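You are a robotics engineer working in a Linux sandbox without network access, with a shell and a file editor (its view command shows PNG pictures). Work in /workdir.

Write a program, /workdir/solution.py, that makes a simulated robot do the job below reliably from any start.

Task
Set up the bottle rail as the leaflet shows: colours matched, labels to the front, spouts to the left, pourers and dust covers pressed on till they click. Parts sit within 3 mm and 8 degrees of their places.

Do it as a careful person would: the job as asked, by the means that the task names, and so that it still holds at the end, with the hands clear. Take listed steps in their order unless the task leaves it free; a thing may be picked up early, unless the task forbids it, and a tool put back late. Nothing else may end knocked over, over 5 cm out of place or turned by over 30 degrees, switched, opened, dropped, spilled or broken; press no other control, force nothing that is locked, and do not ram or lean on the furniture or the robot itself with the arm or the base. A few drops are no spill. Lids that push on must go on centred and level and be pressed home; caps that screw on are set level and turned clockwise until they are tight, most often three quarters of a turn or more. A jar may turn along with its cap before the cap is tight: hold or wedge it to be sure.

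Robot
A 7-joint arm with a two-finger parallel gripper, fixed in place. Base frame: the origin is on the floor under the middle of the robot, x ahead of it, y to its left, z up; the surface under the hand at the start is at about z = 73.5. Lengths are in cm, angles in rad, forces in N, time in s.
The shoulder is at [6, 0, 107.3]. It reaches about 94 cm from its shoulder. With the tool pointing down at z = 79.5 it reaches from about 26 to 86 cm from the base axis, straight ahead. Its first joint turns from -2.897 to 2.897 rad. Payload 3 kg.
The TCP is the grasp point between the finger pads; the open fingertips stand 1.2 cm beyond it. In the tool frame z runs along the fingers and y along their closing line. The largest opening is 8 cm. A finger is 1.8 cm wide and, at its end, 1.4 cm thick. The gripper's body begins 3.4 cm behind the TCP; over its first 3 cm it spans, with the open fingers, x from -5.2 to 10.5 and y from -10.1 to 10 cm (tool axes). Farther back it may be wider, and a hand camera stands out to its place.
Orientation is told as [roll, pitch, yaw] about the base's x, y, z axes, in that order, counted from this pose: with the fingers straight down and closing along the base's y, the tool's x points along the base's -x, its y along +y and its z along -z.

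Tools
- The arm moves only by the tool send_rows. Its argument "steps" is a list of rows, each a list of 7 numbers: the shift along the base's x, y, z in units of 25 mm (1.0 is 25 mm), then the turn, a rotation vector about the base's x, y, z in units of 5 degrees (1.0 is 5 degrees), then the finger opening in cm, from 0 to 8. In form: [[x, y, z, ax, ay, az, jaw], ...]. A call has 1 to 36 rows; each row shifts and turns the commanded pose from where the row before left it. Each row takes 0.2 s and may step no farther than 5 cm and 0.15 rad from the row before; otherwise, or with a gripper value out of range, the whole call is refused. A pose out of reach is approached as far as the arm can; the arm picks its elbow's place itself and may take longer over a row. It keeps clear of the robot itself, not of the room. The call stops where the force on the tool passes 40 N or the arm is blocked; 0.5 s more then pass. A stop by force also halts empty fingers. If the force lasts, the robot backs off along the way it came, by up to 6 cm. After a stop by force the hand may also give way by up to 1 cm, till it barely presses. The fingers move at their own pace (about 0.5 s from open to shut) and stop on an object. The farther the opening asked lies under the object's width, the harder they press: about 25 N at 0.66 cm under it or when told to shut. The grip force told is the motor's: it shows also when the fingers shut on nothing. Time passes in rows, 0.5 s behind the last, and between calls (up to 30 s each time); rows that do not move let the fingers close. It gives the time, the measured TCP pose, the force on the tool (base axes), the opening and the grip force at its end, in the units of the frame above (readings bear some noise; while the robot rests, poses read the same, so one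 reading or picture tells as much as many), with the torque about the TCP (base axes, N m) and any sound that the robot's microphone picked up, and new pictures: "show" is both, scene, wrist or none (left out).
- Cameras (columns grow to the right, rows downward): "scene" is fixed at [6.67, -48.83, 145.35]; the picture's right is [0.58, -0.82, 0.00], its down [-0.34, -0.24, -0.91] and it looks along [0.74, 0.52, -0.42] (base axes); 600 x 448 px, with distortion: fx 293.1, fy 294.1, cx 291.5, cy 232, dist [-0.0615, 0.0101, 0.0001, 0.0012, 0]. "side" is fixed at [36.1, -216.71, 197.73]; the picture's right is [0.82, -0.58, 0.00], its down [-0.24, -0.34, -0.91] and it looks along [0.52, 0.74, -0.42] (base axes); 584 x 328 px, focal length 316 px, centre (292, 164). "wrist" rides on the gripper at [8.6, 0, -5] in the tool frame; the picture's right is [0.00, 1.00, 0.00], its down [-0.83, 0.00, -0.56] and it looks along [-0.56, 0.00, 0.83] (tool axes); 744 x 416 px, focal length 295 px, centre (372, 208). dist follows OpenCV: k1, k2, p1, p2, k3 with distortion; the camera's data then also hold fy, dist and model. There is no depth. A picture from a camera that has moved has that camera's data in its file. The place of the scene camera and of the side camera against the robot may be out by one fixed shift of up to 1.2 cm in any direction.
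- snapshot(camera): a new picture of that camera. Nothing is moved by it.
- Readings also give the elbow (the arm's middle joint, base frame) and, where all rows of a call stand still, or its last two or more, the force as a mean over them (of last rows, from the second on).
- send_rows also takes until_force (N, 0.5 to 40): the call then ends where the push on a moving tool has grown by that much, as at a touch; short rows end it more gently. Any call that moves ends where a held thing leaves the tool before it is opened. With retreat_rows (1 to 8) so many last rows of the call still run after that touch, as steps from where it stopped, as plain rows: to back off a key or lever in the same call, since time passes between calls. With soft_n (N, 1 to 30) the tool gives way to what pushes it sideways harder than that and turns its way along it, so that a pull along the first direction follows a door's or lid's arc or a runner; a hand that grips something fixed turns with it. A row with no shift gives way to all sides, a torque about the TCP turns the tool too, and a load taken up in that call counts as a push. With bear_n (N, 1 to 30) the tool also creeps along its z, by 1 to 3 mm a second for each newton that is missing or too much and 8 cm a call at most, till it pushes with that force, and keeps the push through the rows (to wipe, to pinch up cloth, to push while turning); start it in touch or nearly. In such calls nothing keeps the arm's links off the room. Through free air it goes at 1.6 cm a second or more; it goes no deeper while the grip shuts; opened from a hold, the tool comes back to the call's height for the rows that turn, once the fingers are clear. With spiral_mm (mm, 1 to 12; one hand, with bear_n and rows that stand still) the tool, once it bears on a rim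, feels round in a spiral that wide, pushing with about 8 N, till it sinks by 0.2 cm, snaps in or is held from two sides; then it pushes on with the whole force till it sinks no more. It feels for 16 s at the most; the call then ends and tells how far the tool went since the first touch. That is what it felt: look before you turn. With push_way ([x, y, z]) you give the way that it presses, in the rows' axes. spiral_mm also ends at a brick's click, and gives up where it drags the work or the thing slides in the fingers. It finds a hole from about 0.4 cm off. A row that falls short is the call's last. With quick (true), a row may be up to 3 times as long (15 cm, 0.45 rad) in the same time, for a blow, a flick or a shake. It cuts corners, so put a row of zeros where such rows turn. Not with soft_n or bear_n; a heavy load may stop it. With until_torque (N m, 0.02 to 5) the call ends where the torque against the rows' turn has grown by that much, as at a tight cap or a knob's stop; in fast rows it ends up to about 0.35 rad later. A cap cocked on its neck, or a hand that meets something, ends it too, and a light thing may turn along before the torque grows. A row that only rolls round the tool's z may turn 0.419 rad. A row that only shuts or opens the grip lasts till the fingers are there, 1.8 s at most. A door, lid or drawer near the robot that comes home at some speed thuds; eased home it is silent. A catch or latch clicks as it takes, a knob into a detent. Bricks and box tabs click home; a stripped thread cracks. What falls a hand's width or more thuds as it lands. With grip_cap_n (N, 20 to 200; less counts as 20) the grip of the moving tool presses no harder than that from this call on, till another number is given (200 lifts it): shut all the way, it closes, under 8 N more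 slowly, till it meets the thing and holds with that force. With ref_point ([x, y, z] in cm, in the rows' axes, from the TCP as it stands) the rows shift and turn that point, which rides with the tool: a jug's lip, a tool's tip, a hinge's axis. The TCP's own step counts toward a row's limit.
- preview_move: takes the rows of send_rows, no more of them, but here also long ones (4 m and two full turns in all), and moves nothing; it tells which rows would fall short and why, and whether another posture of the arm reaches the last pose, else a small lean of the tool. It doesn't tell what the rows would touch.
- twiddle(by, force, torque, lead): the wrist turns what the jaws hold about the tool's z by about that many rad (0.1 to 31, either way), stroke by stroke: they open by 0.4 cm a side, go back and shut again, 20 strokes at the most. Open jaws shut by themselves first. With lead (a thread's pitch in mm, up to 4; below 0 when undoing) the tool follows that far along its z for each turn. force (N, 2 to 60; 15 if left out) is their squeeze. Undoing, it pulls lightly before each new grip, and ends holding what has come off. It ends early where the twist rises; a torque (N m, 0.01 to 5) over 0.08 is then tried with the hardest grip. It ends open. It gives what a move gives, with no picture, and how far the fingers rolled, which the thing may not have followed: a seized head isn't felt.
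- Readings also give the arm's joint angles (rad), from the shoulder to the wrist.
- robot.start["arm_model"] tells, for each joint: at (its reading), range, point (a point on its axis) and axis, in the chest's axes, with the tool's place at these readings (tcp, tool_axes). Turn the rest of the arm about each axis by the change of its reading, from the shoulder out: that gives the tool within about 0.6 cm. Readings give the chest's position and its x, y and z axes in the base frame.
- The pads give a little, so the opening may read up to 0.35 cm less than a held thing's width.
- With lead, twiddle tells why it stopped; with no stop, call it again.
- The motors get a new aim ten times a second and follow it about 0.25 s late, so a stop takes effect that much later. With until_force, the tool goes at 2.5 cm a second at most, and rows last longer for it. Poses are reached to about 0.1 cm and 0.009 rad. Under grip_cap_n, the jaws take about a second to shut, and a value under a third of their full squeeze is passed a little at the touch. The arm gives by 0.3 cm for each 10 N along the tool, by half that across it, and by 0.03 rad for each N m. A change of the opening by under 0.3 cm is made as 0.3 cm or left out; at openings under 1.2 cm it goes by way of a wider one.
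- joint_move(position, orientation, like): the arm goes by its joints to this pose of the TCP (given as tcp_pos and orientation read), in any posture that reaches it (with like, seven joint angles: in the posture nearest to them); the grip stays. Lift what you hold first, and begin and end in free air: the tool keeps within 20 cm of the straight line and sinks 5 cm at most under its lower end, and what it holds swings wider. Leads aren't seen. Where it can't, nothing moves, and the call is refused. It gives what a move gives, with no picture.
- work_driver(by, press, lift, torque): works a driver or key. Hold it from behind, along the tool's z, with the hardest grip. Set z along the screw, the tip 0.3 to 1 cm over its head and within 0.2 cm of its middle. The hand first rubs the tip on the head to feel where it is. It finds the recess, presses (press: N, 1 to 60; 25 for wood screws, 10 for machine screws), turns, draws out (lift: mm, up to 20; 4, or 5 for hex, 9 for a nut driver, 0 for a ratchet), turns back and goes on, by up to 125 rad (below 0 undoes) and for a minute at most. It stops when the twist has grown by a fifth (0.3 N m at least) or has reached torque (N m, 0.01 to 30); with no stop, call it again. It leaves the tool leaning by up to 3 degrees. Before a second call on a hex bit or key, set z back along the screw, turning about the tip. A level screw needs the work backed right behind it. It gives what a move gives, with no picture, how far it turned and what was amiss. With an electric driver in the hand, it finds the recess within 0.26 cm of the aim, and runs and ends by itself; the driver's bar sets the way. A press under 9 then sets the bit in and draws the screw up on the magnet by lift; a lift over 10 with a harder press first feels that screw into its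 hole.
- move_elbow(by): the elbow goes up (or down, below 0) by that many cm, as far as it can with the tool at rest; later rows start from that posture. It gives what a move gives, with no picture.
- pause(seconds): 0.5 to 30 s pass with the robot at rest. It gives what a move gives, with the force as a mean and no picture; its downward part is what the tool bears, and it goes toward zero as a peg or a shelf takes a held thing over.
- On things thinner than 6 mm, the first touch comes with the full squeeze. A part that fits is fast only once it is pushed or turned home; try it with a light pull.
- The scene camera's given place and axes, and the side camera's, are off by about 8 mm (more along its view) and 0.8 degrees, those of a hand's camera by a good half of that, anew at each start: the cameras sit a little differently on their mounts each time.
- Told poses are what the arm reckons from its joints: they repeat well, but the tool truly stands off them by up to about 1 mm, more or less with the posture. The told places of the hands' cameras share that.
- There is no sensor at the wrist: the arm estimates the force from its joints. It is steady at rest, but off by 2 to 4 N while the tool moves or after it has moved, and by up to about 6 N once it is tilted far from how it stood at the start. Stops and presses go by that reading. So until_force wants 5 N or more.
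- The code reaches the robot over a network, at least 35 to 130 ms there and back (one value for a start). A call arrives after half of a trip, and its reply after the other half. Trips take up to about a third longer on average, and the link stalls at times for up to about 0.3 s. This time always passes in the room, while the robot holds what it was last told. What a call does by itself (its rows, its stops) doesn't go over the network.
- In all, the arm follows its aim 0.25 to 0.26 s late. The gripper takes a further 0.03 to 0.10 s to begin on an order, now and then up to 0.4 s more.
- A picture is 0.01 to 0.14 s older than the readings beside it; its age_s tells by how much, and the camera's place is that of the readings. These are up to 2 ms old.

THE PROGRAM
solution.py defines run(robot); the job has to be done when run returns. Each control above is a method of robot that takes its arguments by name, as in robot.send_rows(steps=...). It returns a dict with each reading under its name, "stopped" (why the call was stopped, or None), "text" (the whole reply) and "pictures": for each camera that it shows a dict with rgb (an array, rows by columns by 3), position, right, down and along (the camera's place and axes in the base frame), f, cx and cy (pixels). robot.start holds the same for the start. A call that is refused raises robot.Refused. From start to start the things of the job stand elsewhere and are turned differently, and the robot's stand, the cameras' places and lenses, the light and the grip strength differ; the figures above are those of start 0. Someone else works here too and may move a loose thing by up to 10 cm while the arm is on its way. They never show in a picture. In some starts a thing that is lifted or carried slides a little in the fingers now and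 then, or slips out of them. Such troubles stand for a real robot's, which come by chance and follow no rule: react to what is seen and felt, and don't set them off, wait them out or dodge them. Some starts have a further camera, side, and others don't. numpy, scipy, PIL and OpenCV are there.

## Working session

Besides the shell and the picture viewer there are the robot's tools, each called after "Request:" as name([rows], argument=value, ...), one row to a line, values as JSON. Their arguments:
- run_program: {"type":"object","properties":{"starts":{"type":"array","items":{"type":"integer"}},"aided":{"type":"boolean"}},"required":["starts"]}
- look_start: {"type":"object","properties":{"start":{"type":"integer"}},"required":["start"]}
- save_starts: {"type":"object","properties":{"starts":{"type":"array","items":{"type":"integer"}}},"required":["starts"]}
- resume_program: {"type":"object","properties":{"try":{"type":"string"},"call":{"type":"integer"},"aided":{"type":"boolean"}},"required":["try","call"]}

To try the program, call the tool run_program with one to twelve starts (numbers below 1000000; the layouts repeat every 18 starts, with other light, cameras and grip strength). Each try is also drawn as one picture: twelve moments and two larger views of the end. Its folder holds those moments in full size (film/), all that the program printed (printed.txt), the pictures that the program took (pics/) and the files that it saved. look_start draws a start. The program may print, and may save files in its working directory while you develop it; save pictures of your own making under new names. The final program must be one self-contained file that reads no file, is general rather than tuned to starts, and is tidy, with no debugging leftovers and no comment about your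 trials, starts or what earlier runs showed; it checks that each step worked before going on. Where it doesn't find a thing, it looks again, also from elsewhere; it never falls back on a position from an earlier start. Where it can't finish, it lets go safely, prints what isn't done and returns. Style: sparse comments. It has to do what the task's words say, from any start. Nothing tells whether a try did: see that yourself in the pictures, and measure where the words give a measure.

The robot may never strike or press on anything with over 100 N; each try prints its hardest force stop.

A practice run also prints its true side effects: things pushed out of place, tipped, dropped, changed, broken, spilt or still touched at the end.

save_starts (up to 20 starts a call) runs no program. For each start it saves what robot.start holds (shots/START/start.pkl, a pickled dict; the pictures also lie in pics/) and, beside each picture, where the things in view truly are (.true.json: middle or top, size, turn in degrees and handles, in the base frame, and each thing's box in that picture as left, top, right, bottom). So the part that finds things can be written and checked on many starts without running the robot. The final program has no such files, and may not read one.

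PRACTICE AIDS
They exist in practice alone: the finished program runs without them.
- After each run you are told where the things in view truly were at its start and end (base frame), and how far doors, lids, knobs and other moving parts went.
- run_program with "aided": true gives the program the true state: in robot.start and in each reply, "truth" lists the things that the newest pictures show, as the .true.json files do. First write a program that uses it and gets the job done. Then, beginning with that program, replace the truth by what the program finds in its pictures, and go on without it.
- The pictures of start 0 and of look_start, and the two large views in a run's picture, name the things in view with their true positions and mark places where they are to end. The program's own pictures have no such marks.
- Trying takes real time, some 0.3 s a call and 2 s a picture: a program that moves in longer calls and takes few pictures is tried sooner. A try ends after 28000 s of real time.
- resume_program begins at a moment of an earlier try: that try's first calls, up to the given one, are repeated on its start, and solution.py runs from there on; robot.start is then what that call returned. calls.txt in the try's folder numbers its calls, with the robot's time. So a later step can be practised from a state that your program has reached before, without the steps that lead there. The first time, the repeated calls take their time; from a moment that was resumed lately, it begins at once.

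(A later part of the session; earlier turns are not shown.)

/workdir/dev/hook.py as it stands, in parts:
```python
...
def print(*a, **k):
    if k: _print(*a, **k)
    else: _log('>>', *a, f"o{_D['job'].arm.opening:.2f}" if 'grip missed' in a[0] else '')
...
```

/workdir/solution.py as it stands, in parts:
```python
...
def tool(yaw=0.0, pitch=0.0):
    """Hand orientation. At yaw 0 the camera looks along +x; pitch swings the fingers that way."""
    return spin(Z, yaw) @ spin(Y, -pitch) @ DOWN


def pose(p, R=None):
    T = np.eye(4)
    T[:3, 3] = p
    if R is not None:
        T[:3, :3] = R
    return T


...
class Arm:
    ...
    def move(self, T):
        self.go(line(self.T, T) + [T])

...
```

```bash
cd /workdir && sed -n 940,1372p solution.py
```

```text
                    views.append(self.look_from(T))
                    break
        return views

    def sweep(self, places):
        return [self.look_from(self.site @ pose(p[:3], tool(*p[3:]))) for p in places]

    # ---- finding

    def survey(self):
        """Finds the rail, sets the camera's mount and colours right, and finds the parts."""
        arm = self.arm
        for x, y in ((60, 19), (62, 5), (62, 33), (52, 19), (68, -10)):
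            arm.move(pose((x, y, 100), tool(0, 25)))
            first = arm.look()
            rail, order, score = find_rail([first], BOARD_TOP)
            if score > 0.5:
                break
        else:
            raise Trouble('the rail is not in sight')
        self.site, self.order = pose([*rail[:2, 3], BOARD_TOP], rail[:3, :3] @ spin(Z, 180)), order
        views = {places: self.sweep(places) for places in (LEFT, FRONT, RIGHT)}
        every = [first, *itertools.chain(*views.values())]
        arm.mount = calibrate(every)
        board = place(self.site, corners(np.arange(-25, -6, 2), np.arange(-8, 10, 2), (0,)))
        wood = np.concatenate([v.sample('image', v.px(board))[v.sees(board)] for v in every])
        colour = np.median(np.log(wood + 1), 0)
        arm.gains = np.exp(BOARD_TINT - colour + colour[1]).astype(np.float32)
        for view in every:
            view.adjust(arm.mount, arm.gains)
        facing = [v for v in every if (v.o - rail[:3, 3]) @ rail[:3, 0] > 10]
        rail, _ = fit(rail_shape(self.order), rail, facing, (1, 1, 0.5, 0, 0, 5), WIDE)
        self.site = rail @ pose(0, spin(Z, 180))
        for kind in ('bottle', 'ring', 'cover'):
            self.search(views[SWEEP[kind]], [kind], 2)
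        missing = [kind for kind in KINDS if sum(t.kind == kind for t in self.loose) < len(COLOURS)]
        self.search(every, missing)

    def search(self, views, kinds=KINDS, margin=20):
        """Adds what the views show to the loose things; a good sight of a part replaces an older one near it."""
        area, found = Area(self.site, margin), []
        for colour in self.order:
            if 'bottle' in kinds and ('bottle', colour) not in self.seated:
                found += find_bottles(views, colour, area)
            if {'ring', 'pourer'} & set(kinds) and ('pourer', colour) not in self.seated:
                found += find_rings_and_pourers(views, colour, area)
        if 'cover' in kinds:
            found += find_covers(views, area)
        for new in found:
            rivals = [t for t in self.loose if (t.kind, t.colour) == (new.kind, new.colour)
                      and (new.colour or norm(t.middle - new.middle) < 2.6)]
            if (new.kind, new.colour) not in self.seated and all(
                    t not in found and new.score >= min(0.45, t.score) and norm(t.p - new.p) < 13 for t in rivals):
                self.loose = [t for t in self.loose if t not in rivals] + [new]

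    def seat(self, kind, colour):
        T = self.site @ pose((0, (1.5 - self.order.index(colour)) * PITCH, POCKET_FLOOR), spin(Z, 180))
        if kind != 'bottle':
            bottle = self.seated['bottle', colour]
            T = pose([*bottle.p[:2], T[2, 3]], bottle.T[:3, :3] @ spin(Z, -90))
        return raised(T, SEAT[kind])

    def over_rail(self, thing):
        x, y, _ = place(np.linalg.inv(self.site), thing.p)
        return abs(x) < 2.5 and abs(y) < 13

    def at_seat(self, thing, colour):
        return norm(thing.p[:2] - self.seat(thing.kind, colour)[:2, 3]) < 2.5

    def measure(self, thing, views, reaches=WIDE):
        free = self.over_rail(thing) and thing.kind != 'pourer'
        thing = thing.refit(views, reaches, (1, 1, 0.5, 0, 0, 25 * (thing.kind == 'bottle')) if free else None)
        if thing.kind == 'pourer' and thing.upright and len(views) > 1:
            direction, margin = spout_direction(views, thing.p)
            thing.T, thing.sure = pose(thing.p, spin(Z, direction)), margin > 0.3
        return thing

    def inspect(self, thing):
        """Looks closely at a thing, from more sides if in doubt; gives it as it is now, and the views."""
        out, guesses = heading(thing.p - SHOULDER), [thing]
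        if thing.kind == 'bottle':
            looks = [[(thing.direction + 180 + side, 15, 24) for side in sides] for sides in ((45, -45), (0, 20))]
            guesses += [Thing('bottle', thing.colour, thing.T @ pose(0, spin(Z, a))) for a in (20, -20, 45, -45)]
        elif not self.over_rail(thing):
            looks = [[(out + side, 0, 17) for side in sides] for sides in ((0, 90), (140, -50))]
            if not thing.upright and thing.kind == 'pourer':
                ground = Area(self.site, 0).under(thing.p)
                guesses += fallen('pourer', thing.colour, ground, (thing.direction, thing.direction + 180))
        elif thing.kind == 'pourer':
            looks = [[(yaw, 0, 17) for yaw in yaws] for yaws in ((125, 160, 195), (140, 180, 60))]
        else:
            looks = [[(yaw, 10 if thing.kind == 'ring' else 25, 20) for yaw in yaws] for yaws in ((0,), (30, -30))]
        views = []
        for ways in looks:
            views += self.look_at(thing.middle, ways)
            fresh = max((self.measure(guess, views) for guess in guesses), key=lambda t: t.score)
            if fresh.score > 0.34 and fresh.sure:
                break
        return fresh, views

    def locate(self, kind, colour):
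        """The part, freshly measured. If it isn't where it was, it is sought near there and then everywhere."""
        seat, spot = self.seat(kind, colour), None
        for places in ((), SWEEP[kind], LEFT + FRONT + RIGHT + TABLE, None):
            known = [t for t in self.loose if t.kind == kind and t.colour in (colour, None)
                     and (self.at_seat(t, colour) or not self.over_rail(t))]
            if known:
                thing = min(known, key=lambda t: (sum(norm(t.p - p) < 2 for p in self.hemmed_in),
                                                  not t.upright, norm(t.p - seat[:3, 3])))
                fresh, views = self.inspect(thing)
                self.loose.remove(thing)
                if fresh.score > (0.33 if not self.over_rail(thing) else 0.15 if self.firm[kind, colour] else 0.26):
                    self.loose.append(fresh)
                    return fresh, views
                spot = thing.p
            if places:
                self.search(self.sweep(places))
            elif places == () and spot is not None:
                self.look_round(spot)
        raise Trouble('it is not in sight')

    def look_round(self, spot):
        out = heading(spot - SHOULDER)
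        self.search(self.look_at(Area(self.site, 0).under(spot), [(out + side, 0, 27) for side in (-60, 10, 80, 150)]))

    # ---- planning

    def stack(self, colour):
        return [self.seated[kind, colour] for kind in KINDS if (kind, colour) in self.seated]

    def best_drop(self, room, held, opening, goals):
        """Cost and pose of the best of the goals for a thing held like that."""
        hands = [(cost, T, T @ np.linalg.inv(held)) for cost, T in goals]
        return min(((cost + strain(hand) + room.risk(hand, opening), T) for cost, T, hand in hands),
                   key=lambda g: g[0], default=(math.inf, np.eye(4)))

    def misses(self, hand):
        return sum(np.less(distance(hand, bad), (2, 25)).all() for bad in self.bad_holds)

    def plan(self, thing, grasps, goals, ignored=()):
        """The best grasp that suits both the place of the thing and one of the goals, and that goal."""
        there = self.room(thing, *ignored)
        here = there if self.over_rail(thing) else self.room(thing)
        rated = [(g.cost + strain(g.hand) + here.risk(g.hand, g.opening) + 3 * self.misses(g.hand), g) for g in grasps]
        plans = []
        for cost, grasp in sorted(rated, key=lambda g: g[0])[:16]:
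            if cost < math.inf:
                held = np.linalg.inv(grasp.hand) @ thing.T
                more, goal = self.best_drop(there, held, grasp.opening, goals)
                plans.append((cost + more, grasp, goal, goal @ np.linalg.inv(held)))
        for cost, grasp, goal, hand in sorted(plans, key=lambda p: p[0]):
            above = drawn_in(raised(grasp.hand, 12))
            if cost < math.inf and self.arm.can_reach(above, grasp.hand, above, drawn_in(raised(hand, 6)), hand):
                return grasp, goal
        return None

    def seat_goals(self, thing, colour):
        seat = self.seat(thing.kind, colour)
        aimed = thing.kind == 'bottle' or thing.kind == 'pourer' and thing.upright
        return [(3 + abs(wrap(a)) / 20 if a and aimed else 0, seat @ pose(0, spin(Z, a))) for a in ROUND]

    def resting_goals(self, thing):
        """Free places on the board from which the thing can be taken again with ease."""
        room, goals = self.room(thing), []
        for x, y, direction in itertools.product((-18, -15, -12, -9), range(-36, 40, 4), range(0, 360, 30)):
            goal = resting(thing.kind, thing.colour, place(self.site, (x, y, 0)), 0 if thing.upright else 90, direction)
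            if room.gap(thing_balls(goal.kind, goal.T), -9) > 3:
                hand = next(seating_grasps(goal)).hand
                goals.append((norm(goal.p - thing.p) / 15 + strain(hand) + room.risk(hand, 7), goal.T))
        return sorted(goals, key=lambda g: g[0])[:60]

    # ---- handling

    def pick(self, thing, views, grasp):
        """Takes the thing and notes how it sits in the hand."""
        arm, fresh = self.arm, thing
        view = self.look_from(raised(grasp.hand, 6))
        if views:
            if self.measure(thing, [view], (3, 2)).score < min(0.2, thing.score / 2.5):
                raise Trouble('it has been moved')
            fresh = self.measure(thing, views + [view], (3, 2))
        hand = fresh.T @ np.linalg.inv(thing.T) @ grasp.hand
        self.bad_holds.append(hand)
        arm.jaw, arm.clicked = grasp.opening, False
        self.travel(raised(hand, 5))
        arm.exactly(raised(hand, 4))
        if arm.feel(raised(hand, 0.3), 7, 0.5):
            raise Trouble('the fingers met something')
        arm.exactly(hand)
        arm.grip(0)
        if not -0.45 < arm.opening - grasp.width < 0.4:
            raise Trouble('the grip missed')
        self.bad_holds.pop()
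        self.loose = [t for t in self.loose if t is not thing]
        arm.load = Thing(thing.kind, thing.colour, np.linalg.inv(arm.T) @ fresh.T)

    def check_load(self):
        """Looks how the load sits in the fingers now; it may have slid or swung."""
        load, hand, view = self.arm.load, self.arm.T, self.arm.look()
        close_up = {'pourer': pourer_shape(load.colour, 'dark and near'), 'cover': cover_shape(None, None)}
        shape, freedom = close_up.get(load.kind, load.shape), (0.3, 0.08, 0.3, 3, 3, 3)
        fits = [(fit(shape, hand @ pose(0, spin(Y, swing)) @ load.T, [view], freedom, (24, 16) + WIDE, hand), swing)
                for swing in (0, 12, -12, 24, -24)]
        (T, counts), _ = max(fits, key=lambda f: merit(f[0][1]) - 0.15 * (f[1] != 0))
        if merit(counts) > 0.3:
            load.T = np.linalg.inv(hand) @ T

    def insert(self, goal, colour):
        """Lowers the load onto its seat; where it meets a rim, it tries a little to the side."""
        arm, kind, room = self.arm, self.arm.load.kind, self.room(*self.stack(colour))
        offsets = [r * spin(Z, a + 600 * r)[:, 0] for r in (0.15, 0.3) for a in range(0, 360, 72)]
        for count, offset in enumerate([0, 0] + offsets):
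            if count < 2:
                self.check_load()
            hand = arm.hand_for(goal)
            hand[:3, 3] += offset
            if room.gap(robot_balls(hand, arm.opening)) < 0 or not in_reach(hand):
                raise Trouble('it sits askew in the fingers')
            if kind == 'cover':  # the spout's tip leans to the left
                aside = pose(hand[:3, 3] + 0.3 * self.site[:3, 1], hand[:3, :3])
                arm.exactly(raised(aside, ENTRY[kind] + 0.8))
                entered = arm.lower(raised(aside, 2.0), 0)
                if entered:
                    arm.feel(raised(hand, 1.0), 5)
            else:
                arm.exactly(raised(hand, ENTRY[kind] + 0.7))
                entered = True
            if entered and arm.lower(hand, -0.45 if kind == 'pourer' else 0.8):
                return
            arm.move(raised(arm.T, hand[2, 3] + ENTRY[kind] + 1.2 - arm.T[2, 3]))
        raise Trouble('it does not go in')

    def press(self, colour):
        """Pushes down till a click is heard; a little inward too, as the arm gives way outward."""
        arm, touch = self.arm, self.arm.T
        way = -Z - 0.1 * unit((touch[:3, 3] - SHOULDER) * [1, 1, 0])
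        for _ in range(14):
            if arm.clicked or arm.force[2] > 32:
                break
            arm.feel(pose(arm.T[:3, 3] + way * (0.35 if arm.force[2] < 22 else 0.2), arm.T[:3, :3]), 20, 0.2)
        self.firm[arm.load.kind, colour] += int(arm.force[2] > 32)
        while arm.force[2] > 6 and arm.T[2, 3] < touch[2, 3] + 0.5:
            arm.follow([raised(arm.T, 0.25)])

    def release(self, opening, colour=None):
        """Lets go, notes where the part was left and whether it has clicked, and lifts the hand off."""
        arm, load = self.arm, self.arm.load
        left = Thing(load.kind, load.colour, arm.T @ load.T)
        if colour and self.at_seat(left, colour):
            left.T = pose(self.seat(load.kind, colour)[:3, 3], spin(Z, left.direction))
        else:
            tilt = min(RESTS[load.kind], key=lambda tilt: abs(tilt - left.tilt))
            left = resting(load.kind, load.colour, Area(self.site, 0).under(left.p), tilt, left.direction)
        if (load.kind, colour) not in self.seated:
            self.loose.append(left)
        arm.load = None
        arm.grip(opening)
        if colour and arm.clicked:
            self.firm[load.kind, colour] += 2
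        arm.move(drawn_in(raised(arm.T, 7)))

    def bring(self, thing, goal, colour):
        """Carries the load to the front of its seat, over it, and in."""
        over = raised(self.arm.hand_for(goal), ENTRY[thing.kind] + 1.5)
        self.travel(pose(over[:3, 3] - 8 * self.site[:3, 0], over[:3, :3]), over)
        self.insert(goal, colour)
        if thing.kind == 'cover' and thing.upright:
            self.press(colour)

    def adjust(self, goal, down=-0.8):
        """Lifts the load a little off its seat, and sets it down again at the goal."""
        arm = self.arm
        arm.move(raised(arm.T, 0.3))
        arm.exactly(raised(arm.hand_for(goal), 0.3))
        arm.feel(raised(arm.hand_for(goal), down), 5)

    def put_down(self, goal):
        self.travel(raised(self.arm.hand_for(goal), 2), floor=0.5)
        self.arm.lower(self.arm.hand_for(goal), 0.2)

    # ---- the steps

    def in_place(self, thing, colour, go):
        seat = self.seat(thing.kind, colour)
        off = thing.p - seat[:3, 3]
        if thing.kind == 'bottle':
            return abs(off[2]) < 0.45 and self.centred([thing], seat, go)
        home = thing.kind == 'ring' or self.firm[thing.kind, colour] > 1
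        return home and thing.upright and norm(off[:2]) < 0.6 and abs(off[2]) < 0.45

    def centred(self, stack, goal, go):
        """The first goes aim at better than the task asks."""
        shift, turn = max(norm(part.p[:2] - goal[:2, 3]) for part in stack), distance(stack[0].T, goal)[1]
        return shift < 0.2 and turn < 3.5 if go < 3 else shift < 0.28 and turn < 6

    def advance(self, kind, colour, go):
        """One go at a part; True once it is seen in its place."""
        thing, views = self.locate(kind, colour)
        if self.in_place(thing, colour, go):
            self.loose.remove(thing)
            self.seated[kind, colour] = thing
            return True
        direct = self.plan(thing, seating_grasps(thing), self.seat_goals(thing, colour), self.stack(colour))
        plan = direct
        if not plan and not self.over_rail(thing):
            plan = self.plan(thing, shifting_grasps(thing), self.resting_goals(thing))
        if not plan:
            self.hemmed_in.append(thing.p)
            raise Trouble('there is no room to take it')
        grasp, goal = plan
        self.pick(thing, views, grasp)
        if not direct:
            self.put_down(goal)
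        elif not self.over_rail(thing):
            self.bring(thing, goal, colour)
        elif kind == 'pourer' and abs(wrap(thing.direction - heading(self.seat(kind, colour)[:3, 0]))) > 25:
            self.adjust(goal, 0.25)  # it can't be turned once it has clicked, so its aim is checked first
        else:
            self.adjust(goal)
            if kind in ('pourer', 'cover'):
                self.press(colour)
        self.release(grasp.opening, colour)
        return False

    def true_up(self, kind, colour, go):
        """Measures a fitted bottle anew; True if it stands right, else moves it back by the part on top."""
        stack = self.stack(colour)
        bottle, views = self.inspect(stack[0])
        if bottle.score < 0.3:
            raise Trouble('the bottle is not in sight')
        twist = self.twist.setdefault(colour, wrap(stack[2].direction + 90 - bottle.direction))
        for part in stack:
            part.T = bottle.T @ pose(SEAT[part.kind] * Z, spin(Z, 0 if part.kind == 'bottle' else twist - 90))
        ring = stack[1].refit(views, (5, 3, 2), (0.3, 0.3, 0.3, 0, 0, 0))  # it has some play on the neck
        if ring.score > 0.4:
            stack[1].T = ring.T
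        goal = self.seat(kind, colour) @ pose(0, spin(Z, -np.clip(twist / 2, -5, 5)))
        if self.centred(stack, goal, go):
            return True
        goal[:2, 3] -= (stack[1].p - bottle.p)[:2] / 2
        top = stack[-1]
        plan = self.plan(top, seating_grasps(top), [(0, goal @ np.linalg.inv(bottle.T) @ top.T)], stack)
        if not plan:
            raise Trouble('there is no room to take it')
        self.pick(top, [], plan[0])
        self.adjust(plan[1])
        self.release(plan[0].opening, colour)
        return False

    def free_hand(self, colour):
        """Lets go of whatever is held, on its seat or on a free place, and lifts the hand clear."""
        arm = self.arm
        if arm.load:
            thing = Thing(arm.load.kind, arm.load.colour, arm.T @ arm.load.T)
            seat = self.seat(thing.kind, colour)
            if arm.empty:
                arm.load = None
                if self.at_seat(thing, colour) and (thing.kind, colour) not in self.seated:
                    self.loose.append(Thing(thing.kind, thing.colour, seat))
            elif self.at_seat(thing, colour) and thing.p[2] < seat[2, 3] + 0.65:
                self.release(arm.opening + 1.5, colour)
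            else:
                cost, goal = self.best_drop(self.room(), arm.load.T, arm.opening + 1.5, self.resting_goals(thing))
                if cost < math.inf:
                    self.put_down(goal)
                else:
                    self.travel(pose(place(self.site, (-14, 0, 20)), arm.T[:3, :3]))
                    arm.feel(raised(arm.T, -20), 5, 0.5)
                self.release(arm.opening + 1.5)
        if arm.jaw == 0:
            arm.grip(arm.opening + 1.5)
        with contextlib.suppress(FellShort):
            arm.follow([drawn_in(T) for T in line(arm.T, raised(arm.T, max(0.0, 104 - arm.T[2, 3])), 3)])

    def persist(self, step, kind, colour):
        """Repeats a step till it is done; after a mishap it frees the hand and looks round first."""
        complaints = collections.Counter()
        for go in range(12):
            try:
                if self.mishap is not None:
                    self.free_hand(self.mishap[1])
                    spot, self.mishap = self.mishap[0], None
                    self.look_round(spot)
                if step(kind, colour, go):
                    return True
            except Trouble as trouble:
                print(f'{colour} {kind}: {trouble}')
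                self.mishap = self.arm.T[:3, 3], self.mishap[1] if self.mishap else colour
                complaints[str(trouble)] += 1
                if complaints['it is not in sight'] + complaints['there is no room to take it'] > 1:
                    break
        return False

    def rank(self, kind, colour):
        """Standing parts go before lying ones, and near ones before those that they hide."""
        known = [t for t in self.loose if (t.kind, t.colour) == (kind, colour)]
        return (not known[0].upright, known[0].p[0]) if known else (True, math.inf)

    def assemble(self):
        """Goes through the leaflet's steps, returning to parts that others may have blocked; gives what is not done."""
        for kind in sorted(2 * KINDS, key=KINDS.index) + list(KINDS):
            due = [colour for colour in self.order if len(self.stack(colour)) == KINDS.index(kind)]
            for colour in sorted(due, key=lambda c: self.rank(kind, c)):
                if self.persist(self.advance, kind, colour) and kind == 'pourer':
                    self.persist(self.true_up, 'bottle', colour)
        undone = [f'{kind} for the {colour} place' for kind in KINDS for colour in self.order
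                  if (kind, colour) not in self.seated]
        for colour in self.order:
            if ('pourer', colour) in self.seated and not self.persist(self.true_up, 'bottle', colour):
                undone.append(f'centring the {colour} bottle')
        return undone + [f'aiming the {colour} spout' for colour, twist in self.twist.items() if abs(twist) > 13]

    def withdraw(self, T):
        self.free_hand(self.mishap[1] if self.mishap else None)
        if self.site is not None:
            self.look_from(T)


def run(robot):
    job = Job(robot)
    rest, undone = job.arm.T, ['the whole job']
    try:
        job.survey()
        undone = job.assemble()
    except Trouble as trouble:
        print(trouble)
    for _ in range(3):
        try:
            job.withdraw(rest)
            break
        except Trouble as trouble:
            print(trouble)
    print('Not done: ' + ', '.join(undone) if undone else 'The rail is set up.')
```

View /workdir/runs/031_start207/film.png

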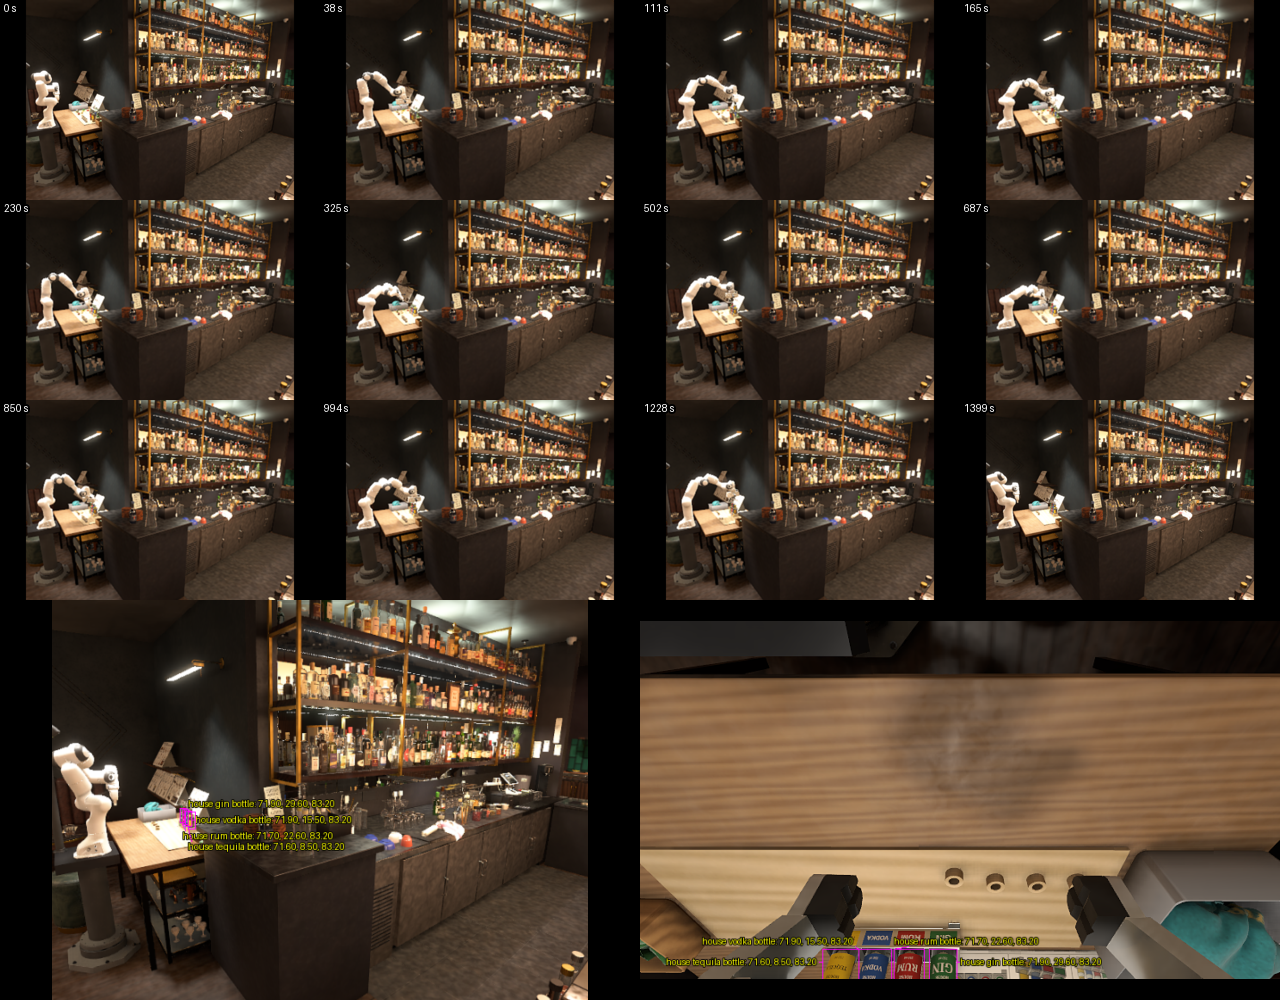

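```bash
cd /workdir && ls runs/031_start207 runs/031_start207/film; ls runs/031_start207/pics | tail -20; cat runs/031_start207/printed.txt; cat dev/acc.py; cd dev; python3 acc.py 031
```

```text
runs/031_start207:
calls.txt
film
film.png
pics
printed.txt
solution.py

runs/031_start207/film:
00_0s.png
01_38s.png
02_111s.png
03_165s.png
04_230s.png
05_325s.png
06_502s.png
07_687s.png
08_850s.png
09_994s.png
10_1228s.png
11_1399s.png
901_wrist.json
901_wrist.png
903_wrist.json
903_wrist.png
905_wrist.json
905_wrist.png
907_wrist.json
907_wrist.png
909_wrist.json
909_wrist.png
911_wrist.json
911_wrist.png
915_wrist.json
915_wrist.png
931_wrist.json
931_wrist.png
933_wrist.json
933_wrist.png
938_wrist.json
938_wrist.png
red cover: it slipped out of the fingers
The rail is set up.
import pickle, glob, sys, numpy as np, re
np.set_printoptions(precision=2, suppress=True, linewidth=200)
rows=[]
for r in sorted(sum((glob.glob(f'../runs/{p}*') for p in sys.argv[1:]), [])):
    try: L = pickle.load(open(r+'/log.pkl','rb'))
    except Exception: continue
    s = int(r.split('start')[1]) % 18
    sh = np.array([5*(s in (1,6,8)), 5*(s==2)-5*(s in (1,11))-10*(s in (5,17))])
    last = {}
    for v in L['views']:
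        for t in v['truth']:
            last[t['name']+str(t.get('id',''))] = t
    out=[]
    for i,(b,c) in enumerate((('gin','green'),('rum','red'),('vodka','blue'),('tequila','yellow'))):
        nom = np.array([71.8, 29.5-7*i])+sh
        g = lambda n: [t for k,t in last.items() if n in k][0]
        B,R,P = g(b), g(c+' neck'), g(c+' pourer')
        d = [np.array(t['centre'][:2])-nom for t in (B,R,P)]
        rows.append([*d[0],*d[1],*d[2],B['yaw']+90,P['yaw']+90])
        out.append(f"{np.hypot(*d[0]):.2f}/{np.hypot(*d[1]):.2f} {B['yaw']+90:+.0f}/{P['yaw']+90:+.0f}")
    print(r.split('/')[-1], ' | '.join(out))
rows=np.array(rows); ok=np.hypot(rows[:,0],rows[:,1])<1
rows=rows[ok]
print('mean',rows.mean(0)); print('std',rows.std(0))
for n,k in (('bottle',0),('ring',2),('pourer',4)):
    d=np.hypot(rows[:,k],rows[:,k+1]); print(n,np.percentile(d,[50,90,97,100]))
d=np.hypot(rows[:,2]-rows[:,0],rows[:,3]-rows[:,1]); print('ring-bottle',np.percentile(d,[50,90,97,100]))
print(L['views'][-1]['truth'][0])Traceback (most recent call last):
  File "/workdir/dev/acc.py", line 22, in <module>
    rows=np.array(rows); ok=np.hypot(rows[:,0],rows[:,1])<1
                                     ~~~~^^^^^
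IndexError: too many indices for array: array is 1-dimensional, but 2 were indexed
```

```bash
cd /workdir && ls runs/031_start207/pics | grep png | wc -l; python3 - <<'E'
import glob, cv2, numpy as np
fs=sorted(glob.glob('runs/031_start207/pics/*wrist.png'))
print(fs[-12:])
ims=[cv2.rotate(cv2.imread(f),cv2.ROTATE_180) for f in fs[-9:-1]]
ims=[ims[i] for i in (0,1,3,4,6,7)]
cv2.imwrite('v/a.png',np.vstack([np.hstack(ims[i:i+2]) for i in (0,2,4)]))
E
```

```text
184
['runs/031_start207/pics/897_wrist.png', 'runs/031_start207/pics/899_wrist.png', 'runs/031_start207/pics/901_wrist.png', 'runs/031_start207/pics/903_wrist.png', 'runs/031_start207/pics/905_wrist.png', 'runs/031_start207/pics/907_wrist.png', 'runs/031_start207/pics/909_wrist.png', 'runs/031_start207/pics/911_wrist.png', 'runs/031_start207/pics/915_wrist.png', 'runs/031_start207/pics/931_wrist.png', 'runs/031_start207/pics/933_wrist.png', 'runs/031_start207/pics/938_wrist.png']
```

View /workdir/v/a.png

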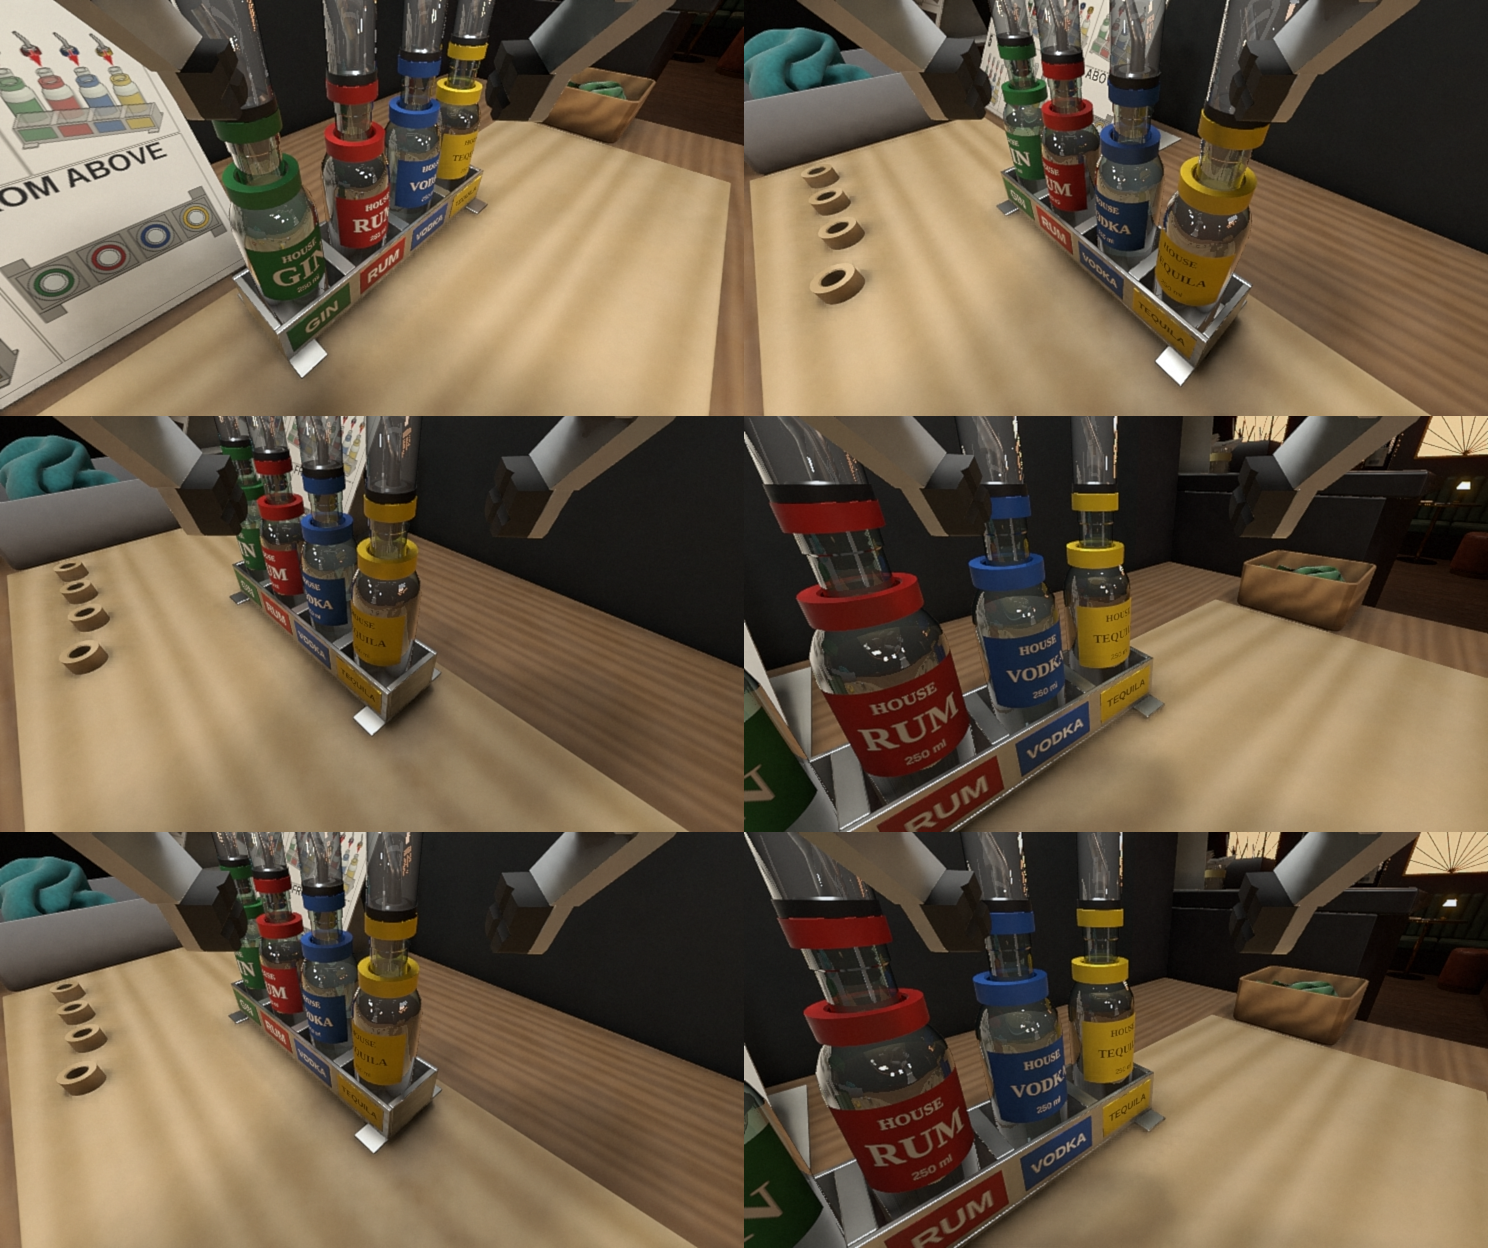

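```bash
cd /workdir && cp solution.py dev/solution_v4.py && rm -rf src_v4 && cp -r src src_v4 && tail -n 8 runs/031_start207/calls.txt | cut -c1-200; cat dev/build.sh
cat > dev/probe.py <<'E'


def run(robot):
    arm = Arm(robot)
    arm.move(pose((52, 19, 104), tool(0, 60)))
    reply = robot.snapshot(camera='wrist')
    for t in reply['truth']:
        print(t['name'], np.round(t['centre'], 2), t['yaw'])
E
cat dev/solution_v4.py dev/probe.py > solution.py
```

```text
872 1382.5 s snapshot
873 1386.9 s send_rows
874 1387.0 s snapshot
875 1388.5 s send_rows
876 1391.8 s send_rows
877 1394.8 s joint_move
878 1399.2 s send_rows
879 1399.3 s snapshot
#!/bin/bash
# build.sh [hook]: joins the sources into solution.py
cd /workdir; cat src/[a-z]_*.py > dev/sol.py; cp dev/sol.py solution.py; [ -n "$1" ] && cat "$1" >> solution.py; true
```

Request:
resume_program(try="031_start207", call=879, aided=true)

```text
start 207: the program ran to its end; ended at 1402 s after 2 calls; force stops 0; side effects: none; picture: runs/032_start207/film.png
truly, at the start (base frame, cm): house gin bottle middle [69.0, -13.0, 82.6], turned -78.0 degrees; house rum bottle middle [60.5, -8.0, 82.6], turned -110.0 degrees; red neck ring middle [70.5, 49.8, 75.0], turned -67.0 degrees; house vodka bottle middle [69.0, -3.0, 82.6], turned -65.0 degrees; blue neck ring middle [73.0, 41.8, 75.0], turned 119.0 degrees; house tequila bottle middle [60.5, -18.0, 82.6], turned -98.0 degrees; yellow neck ring middle [62.7, 51.5, 75.0], turned 167.0 degrees; green pourer middle [52.5, 47.0, 78.2], turned -50.0 degrees; dust cover middle [51.0, 8.0, 76.9], turned -90.0 degrees; red pourer middle [51.0, 32.0, 78.2], turned -150.0 degrees; dust cover middle [51.0, 1.0, 76.9], turned -90.0 degrees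; dust cover middle [51.0, -6.0, 76.9], turned -90.0 degrees; yellow pourer middle [55.8, 35.2, 76.0], turned -57.0 degrees; dust cover middle [51.0, -13.0, 76.9], turned -90.0 degrees
truly, at the end (base frame, cm): house gin bottle middle [71.9, 29.6, 83.2], turned -90.0 degrees; green neck ring middle [71.9, 29.6, 88.3], turned 103.0 degrees; house rum bottle middle [71.7, 22.6, 83.2], turned -90.0 degrees; red neck ring middle [71.7, 22.6, 88.3], turned -87.0 degrees; house vodka bottle middle [71.9, 15.5, 83.2], turned -90.0 degrees; blue neck ring middle [71.9, 15.6, 88.3], turned 129.0 degrees; house tequila bottle middle [71.6, 8.5, 83.2], turned -90.0 degrees; yellow neck ring middle [71.7, 8.6, 88.3], turned 167.0 degrees; green pourer middle [71.9, 29.6, 93.5], turned -90.0 degrees; dust cover middle [71.9, 29.6, 95.0], turned -100.0 degrees; red pourer middle [71.7, 22.6, 93.5], turned -91.0 degrees; dust cover middle [71.6, 8.5, 95.0], turned -108.0 degrees; blue pourer middle [71.9, 15.5, 93.5], turned -89.0 degrees; dust cover middle [71.7, 22.6, 95.0], turned -89.0 degrees; yellow pourer middle [71.6, 8.5, 93.5], turned -90.0 degrees; dust cover middle [71.9, 15.5, 95.0], turned 0.0 degrees
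house gin bottle [71.9 29.6 83.2] -90.0
green neck ring [71.9 29.6 88.3] 103.0
house rum bottle [71.7 22.6 83.2] -90.0
red neck ring [71.7 22.6 88.3] -87.0
house vodka bottle [71.9 15.5 83.2] -90.0
blue neck ring [71.9 15.6 88.3] 129.0
house tequila bottle [71.6  8.5 83.2] -90.0
yellow neck ring [71.7  8.6 88.3] 167.0
green pourer [71.9 29.6 93.5] -90.0
dust cover [71.9 29.6 95. ] -100.0
red pourer [71.7 22.6 93.5] -91.0
dust cover [71.6  8.5 95. ] -108.0
blue pourer [71.9 15.5 93.5] -89.0
dust cover [71.7 22.6 95. ] -89.0
yellow pourer [71.6  8.5 93.5] -90.0
dust cover [71.9 15.5 95. ] 0.0
```

```bash
cd /workdir && dev/build.sh && md5sum solution.py dev/solution_v4.py runs/031_start208/solution.py; cat runs/031_start208/printed.txt; grep -v "send_rows$\|snapshot$" runs/031_start208/calls.txt | cut -c1-160 | head -60; cat dev/crop.py
```

```text
ff6faea6908f29ed71d8cd60e1d30e06  solution.py
ff6faea6908f29ed71d8cd60e1d30e06  dev/solution_v4.py
ff6faea6908f29ed71d8cd60e1d30e06  runs/031_start208/solution.py
red ring: it has been moved
blue pourer: the fingers met something
The rail is set up.
41 90.2 s preview_move
68 135.8 s preview_move
96 183.9 s preview_move
124 230.1 s preview_move
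148 269.6 s preview_move
173 308.3 s preview_move
199 358.1 s preview_move
221 399.6 s preview_move
247 444.1 s preview_move
263 484.2 s preview_move
289 529.0 s preview_move
315 566.7 s preview_move
353 623.8 s preview_move
379 658.6 s preview_move
419 717.5 s preview_move
445 752.9 s preview_move
484 810.1 s preview_move
505 855.3 s preview_move
529 898.6 s preview_move
557 947.8 s preview_move
583 986.5 s preview_move
624 1044.2 s preview_move
656 1093.2 s preview_move
692 1145.4 s preview_move
724 1195.6 s preview_move
744 1230.2 s preview_move
768 1267.7 s preview_move
801 1312.5 s preview_move
"""crop.py RUN x y z [max]: crops of the wrist pictures round a point"""
import sys,glob,json,numpy as np,cv2
run=sys.argv[1]; p=np.array(sys.argv[2:5],float); out=[]
for f in sorted(glob.glob(f'/workdir/runs/{run}/pics/*_wrist.json')):
    c=json.load(open(f)); q=np.array([c['right'],c['down'],c['along']])@(p-c['position'])
    if q[2]<3 or np.linalg.norm(q)>float(sys.argv[6]) if len(sys.argv)>6 else q[2]<3: continue
    u=q[:2]/q[2]*c['f']+[c['cx'],c['cy']]
    if not(20<u[0]<724 and 20<u[1]<396): continue
    im=cv2.imread(f.replace('.json','.png')); r=7/q[2]*c['f']
    M=np.array([[105/r,0,105-u[0]*105/r],[0,105/r,105-u[1]*105/r]]); im=cv2.warpAffine(im,M,(210,210))
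    cv2.putText(im,f.split('/')[-1][:3]+f" {np.degrees(np.arctan2(c['right'][1],c['right'][0])):.0f}",(2,14),0,0.5,(0,255,255),1); out.append(im)
n=int(sys.argv[5]) if len(sys.argv)>5 else 24
print(len(out)); out=[out[i] for i in np.linspace(0,len(out)-1,min(n,len(out))).astype(int)]
out+=[0*out[0]]*(-len(out)%6)
cv2.imwrite('/workdir/v/a.png',np.vstack([np.hstack(out[i:i+6]) for i in range(0,len(out),6)]))
```

```bash
cd /workdir && md5sum solution.py dev/solution_v4.py && python3 dev/crop.py 031_start208 51.4 60.1 76 24 36
```

```text
ff6faea6908f29ed71d8cd60e1d30e06  solution.py
ff6faea6908f29ed71d8cd60e1d30e06  dev/solution_v4.py
25
```

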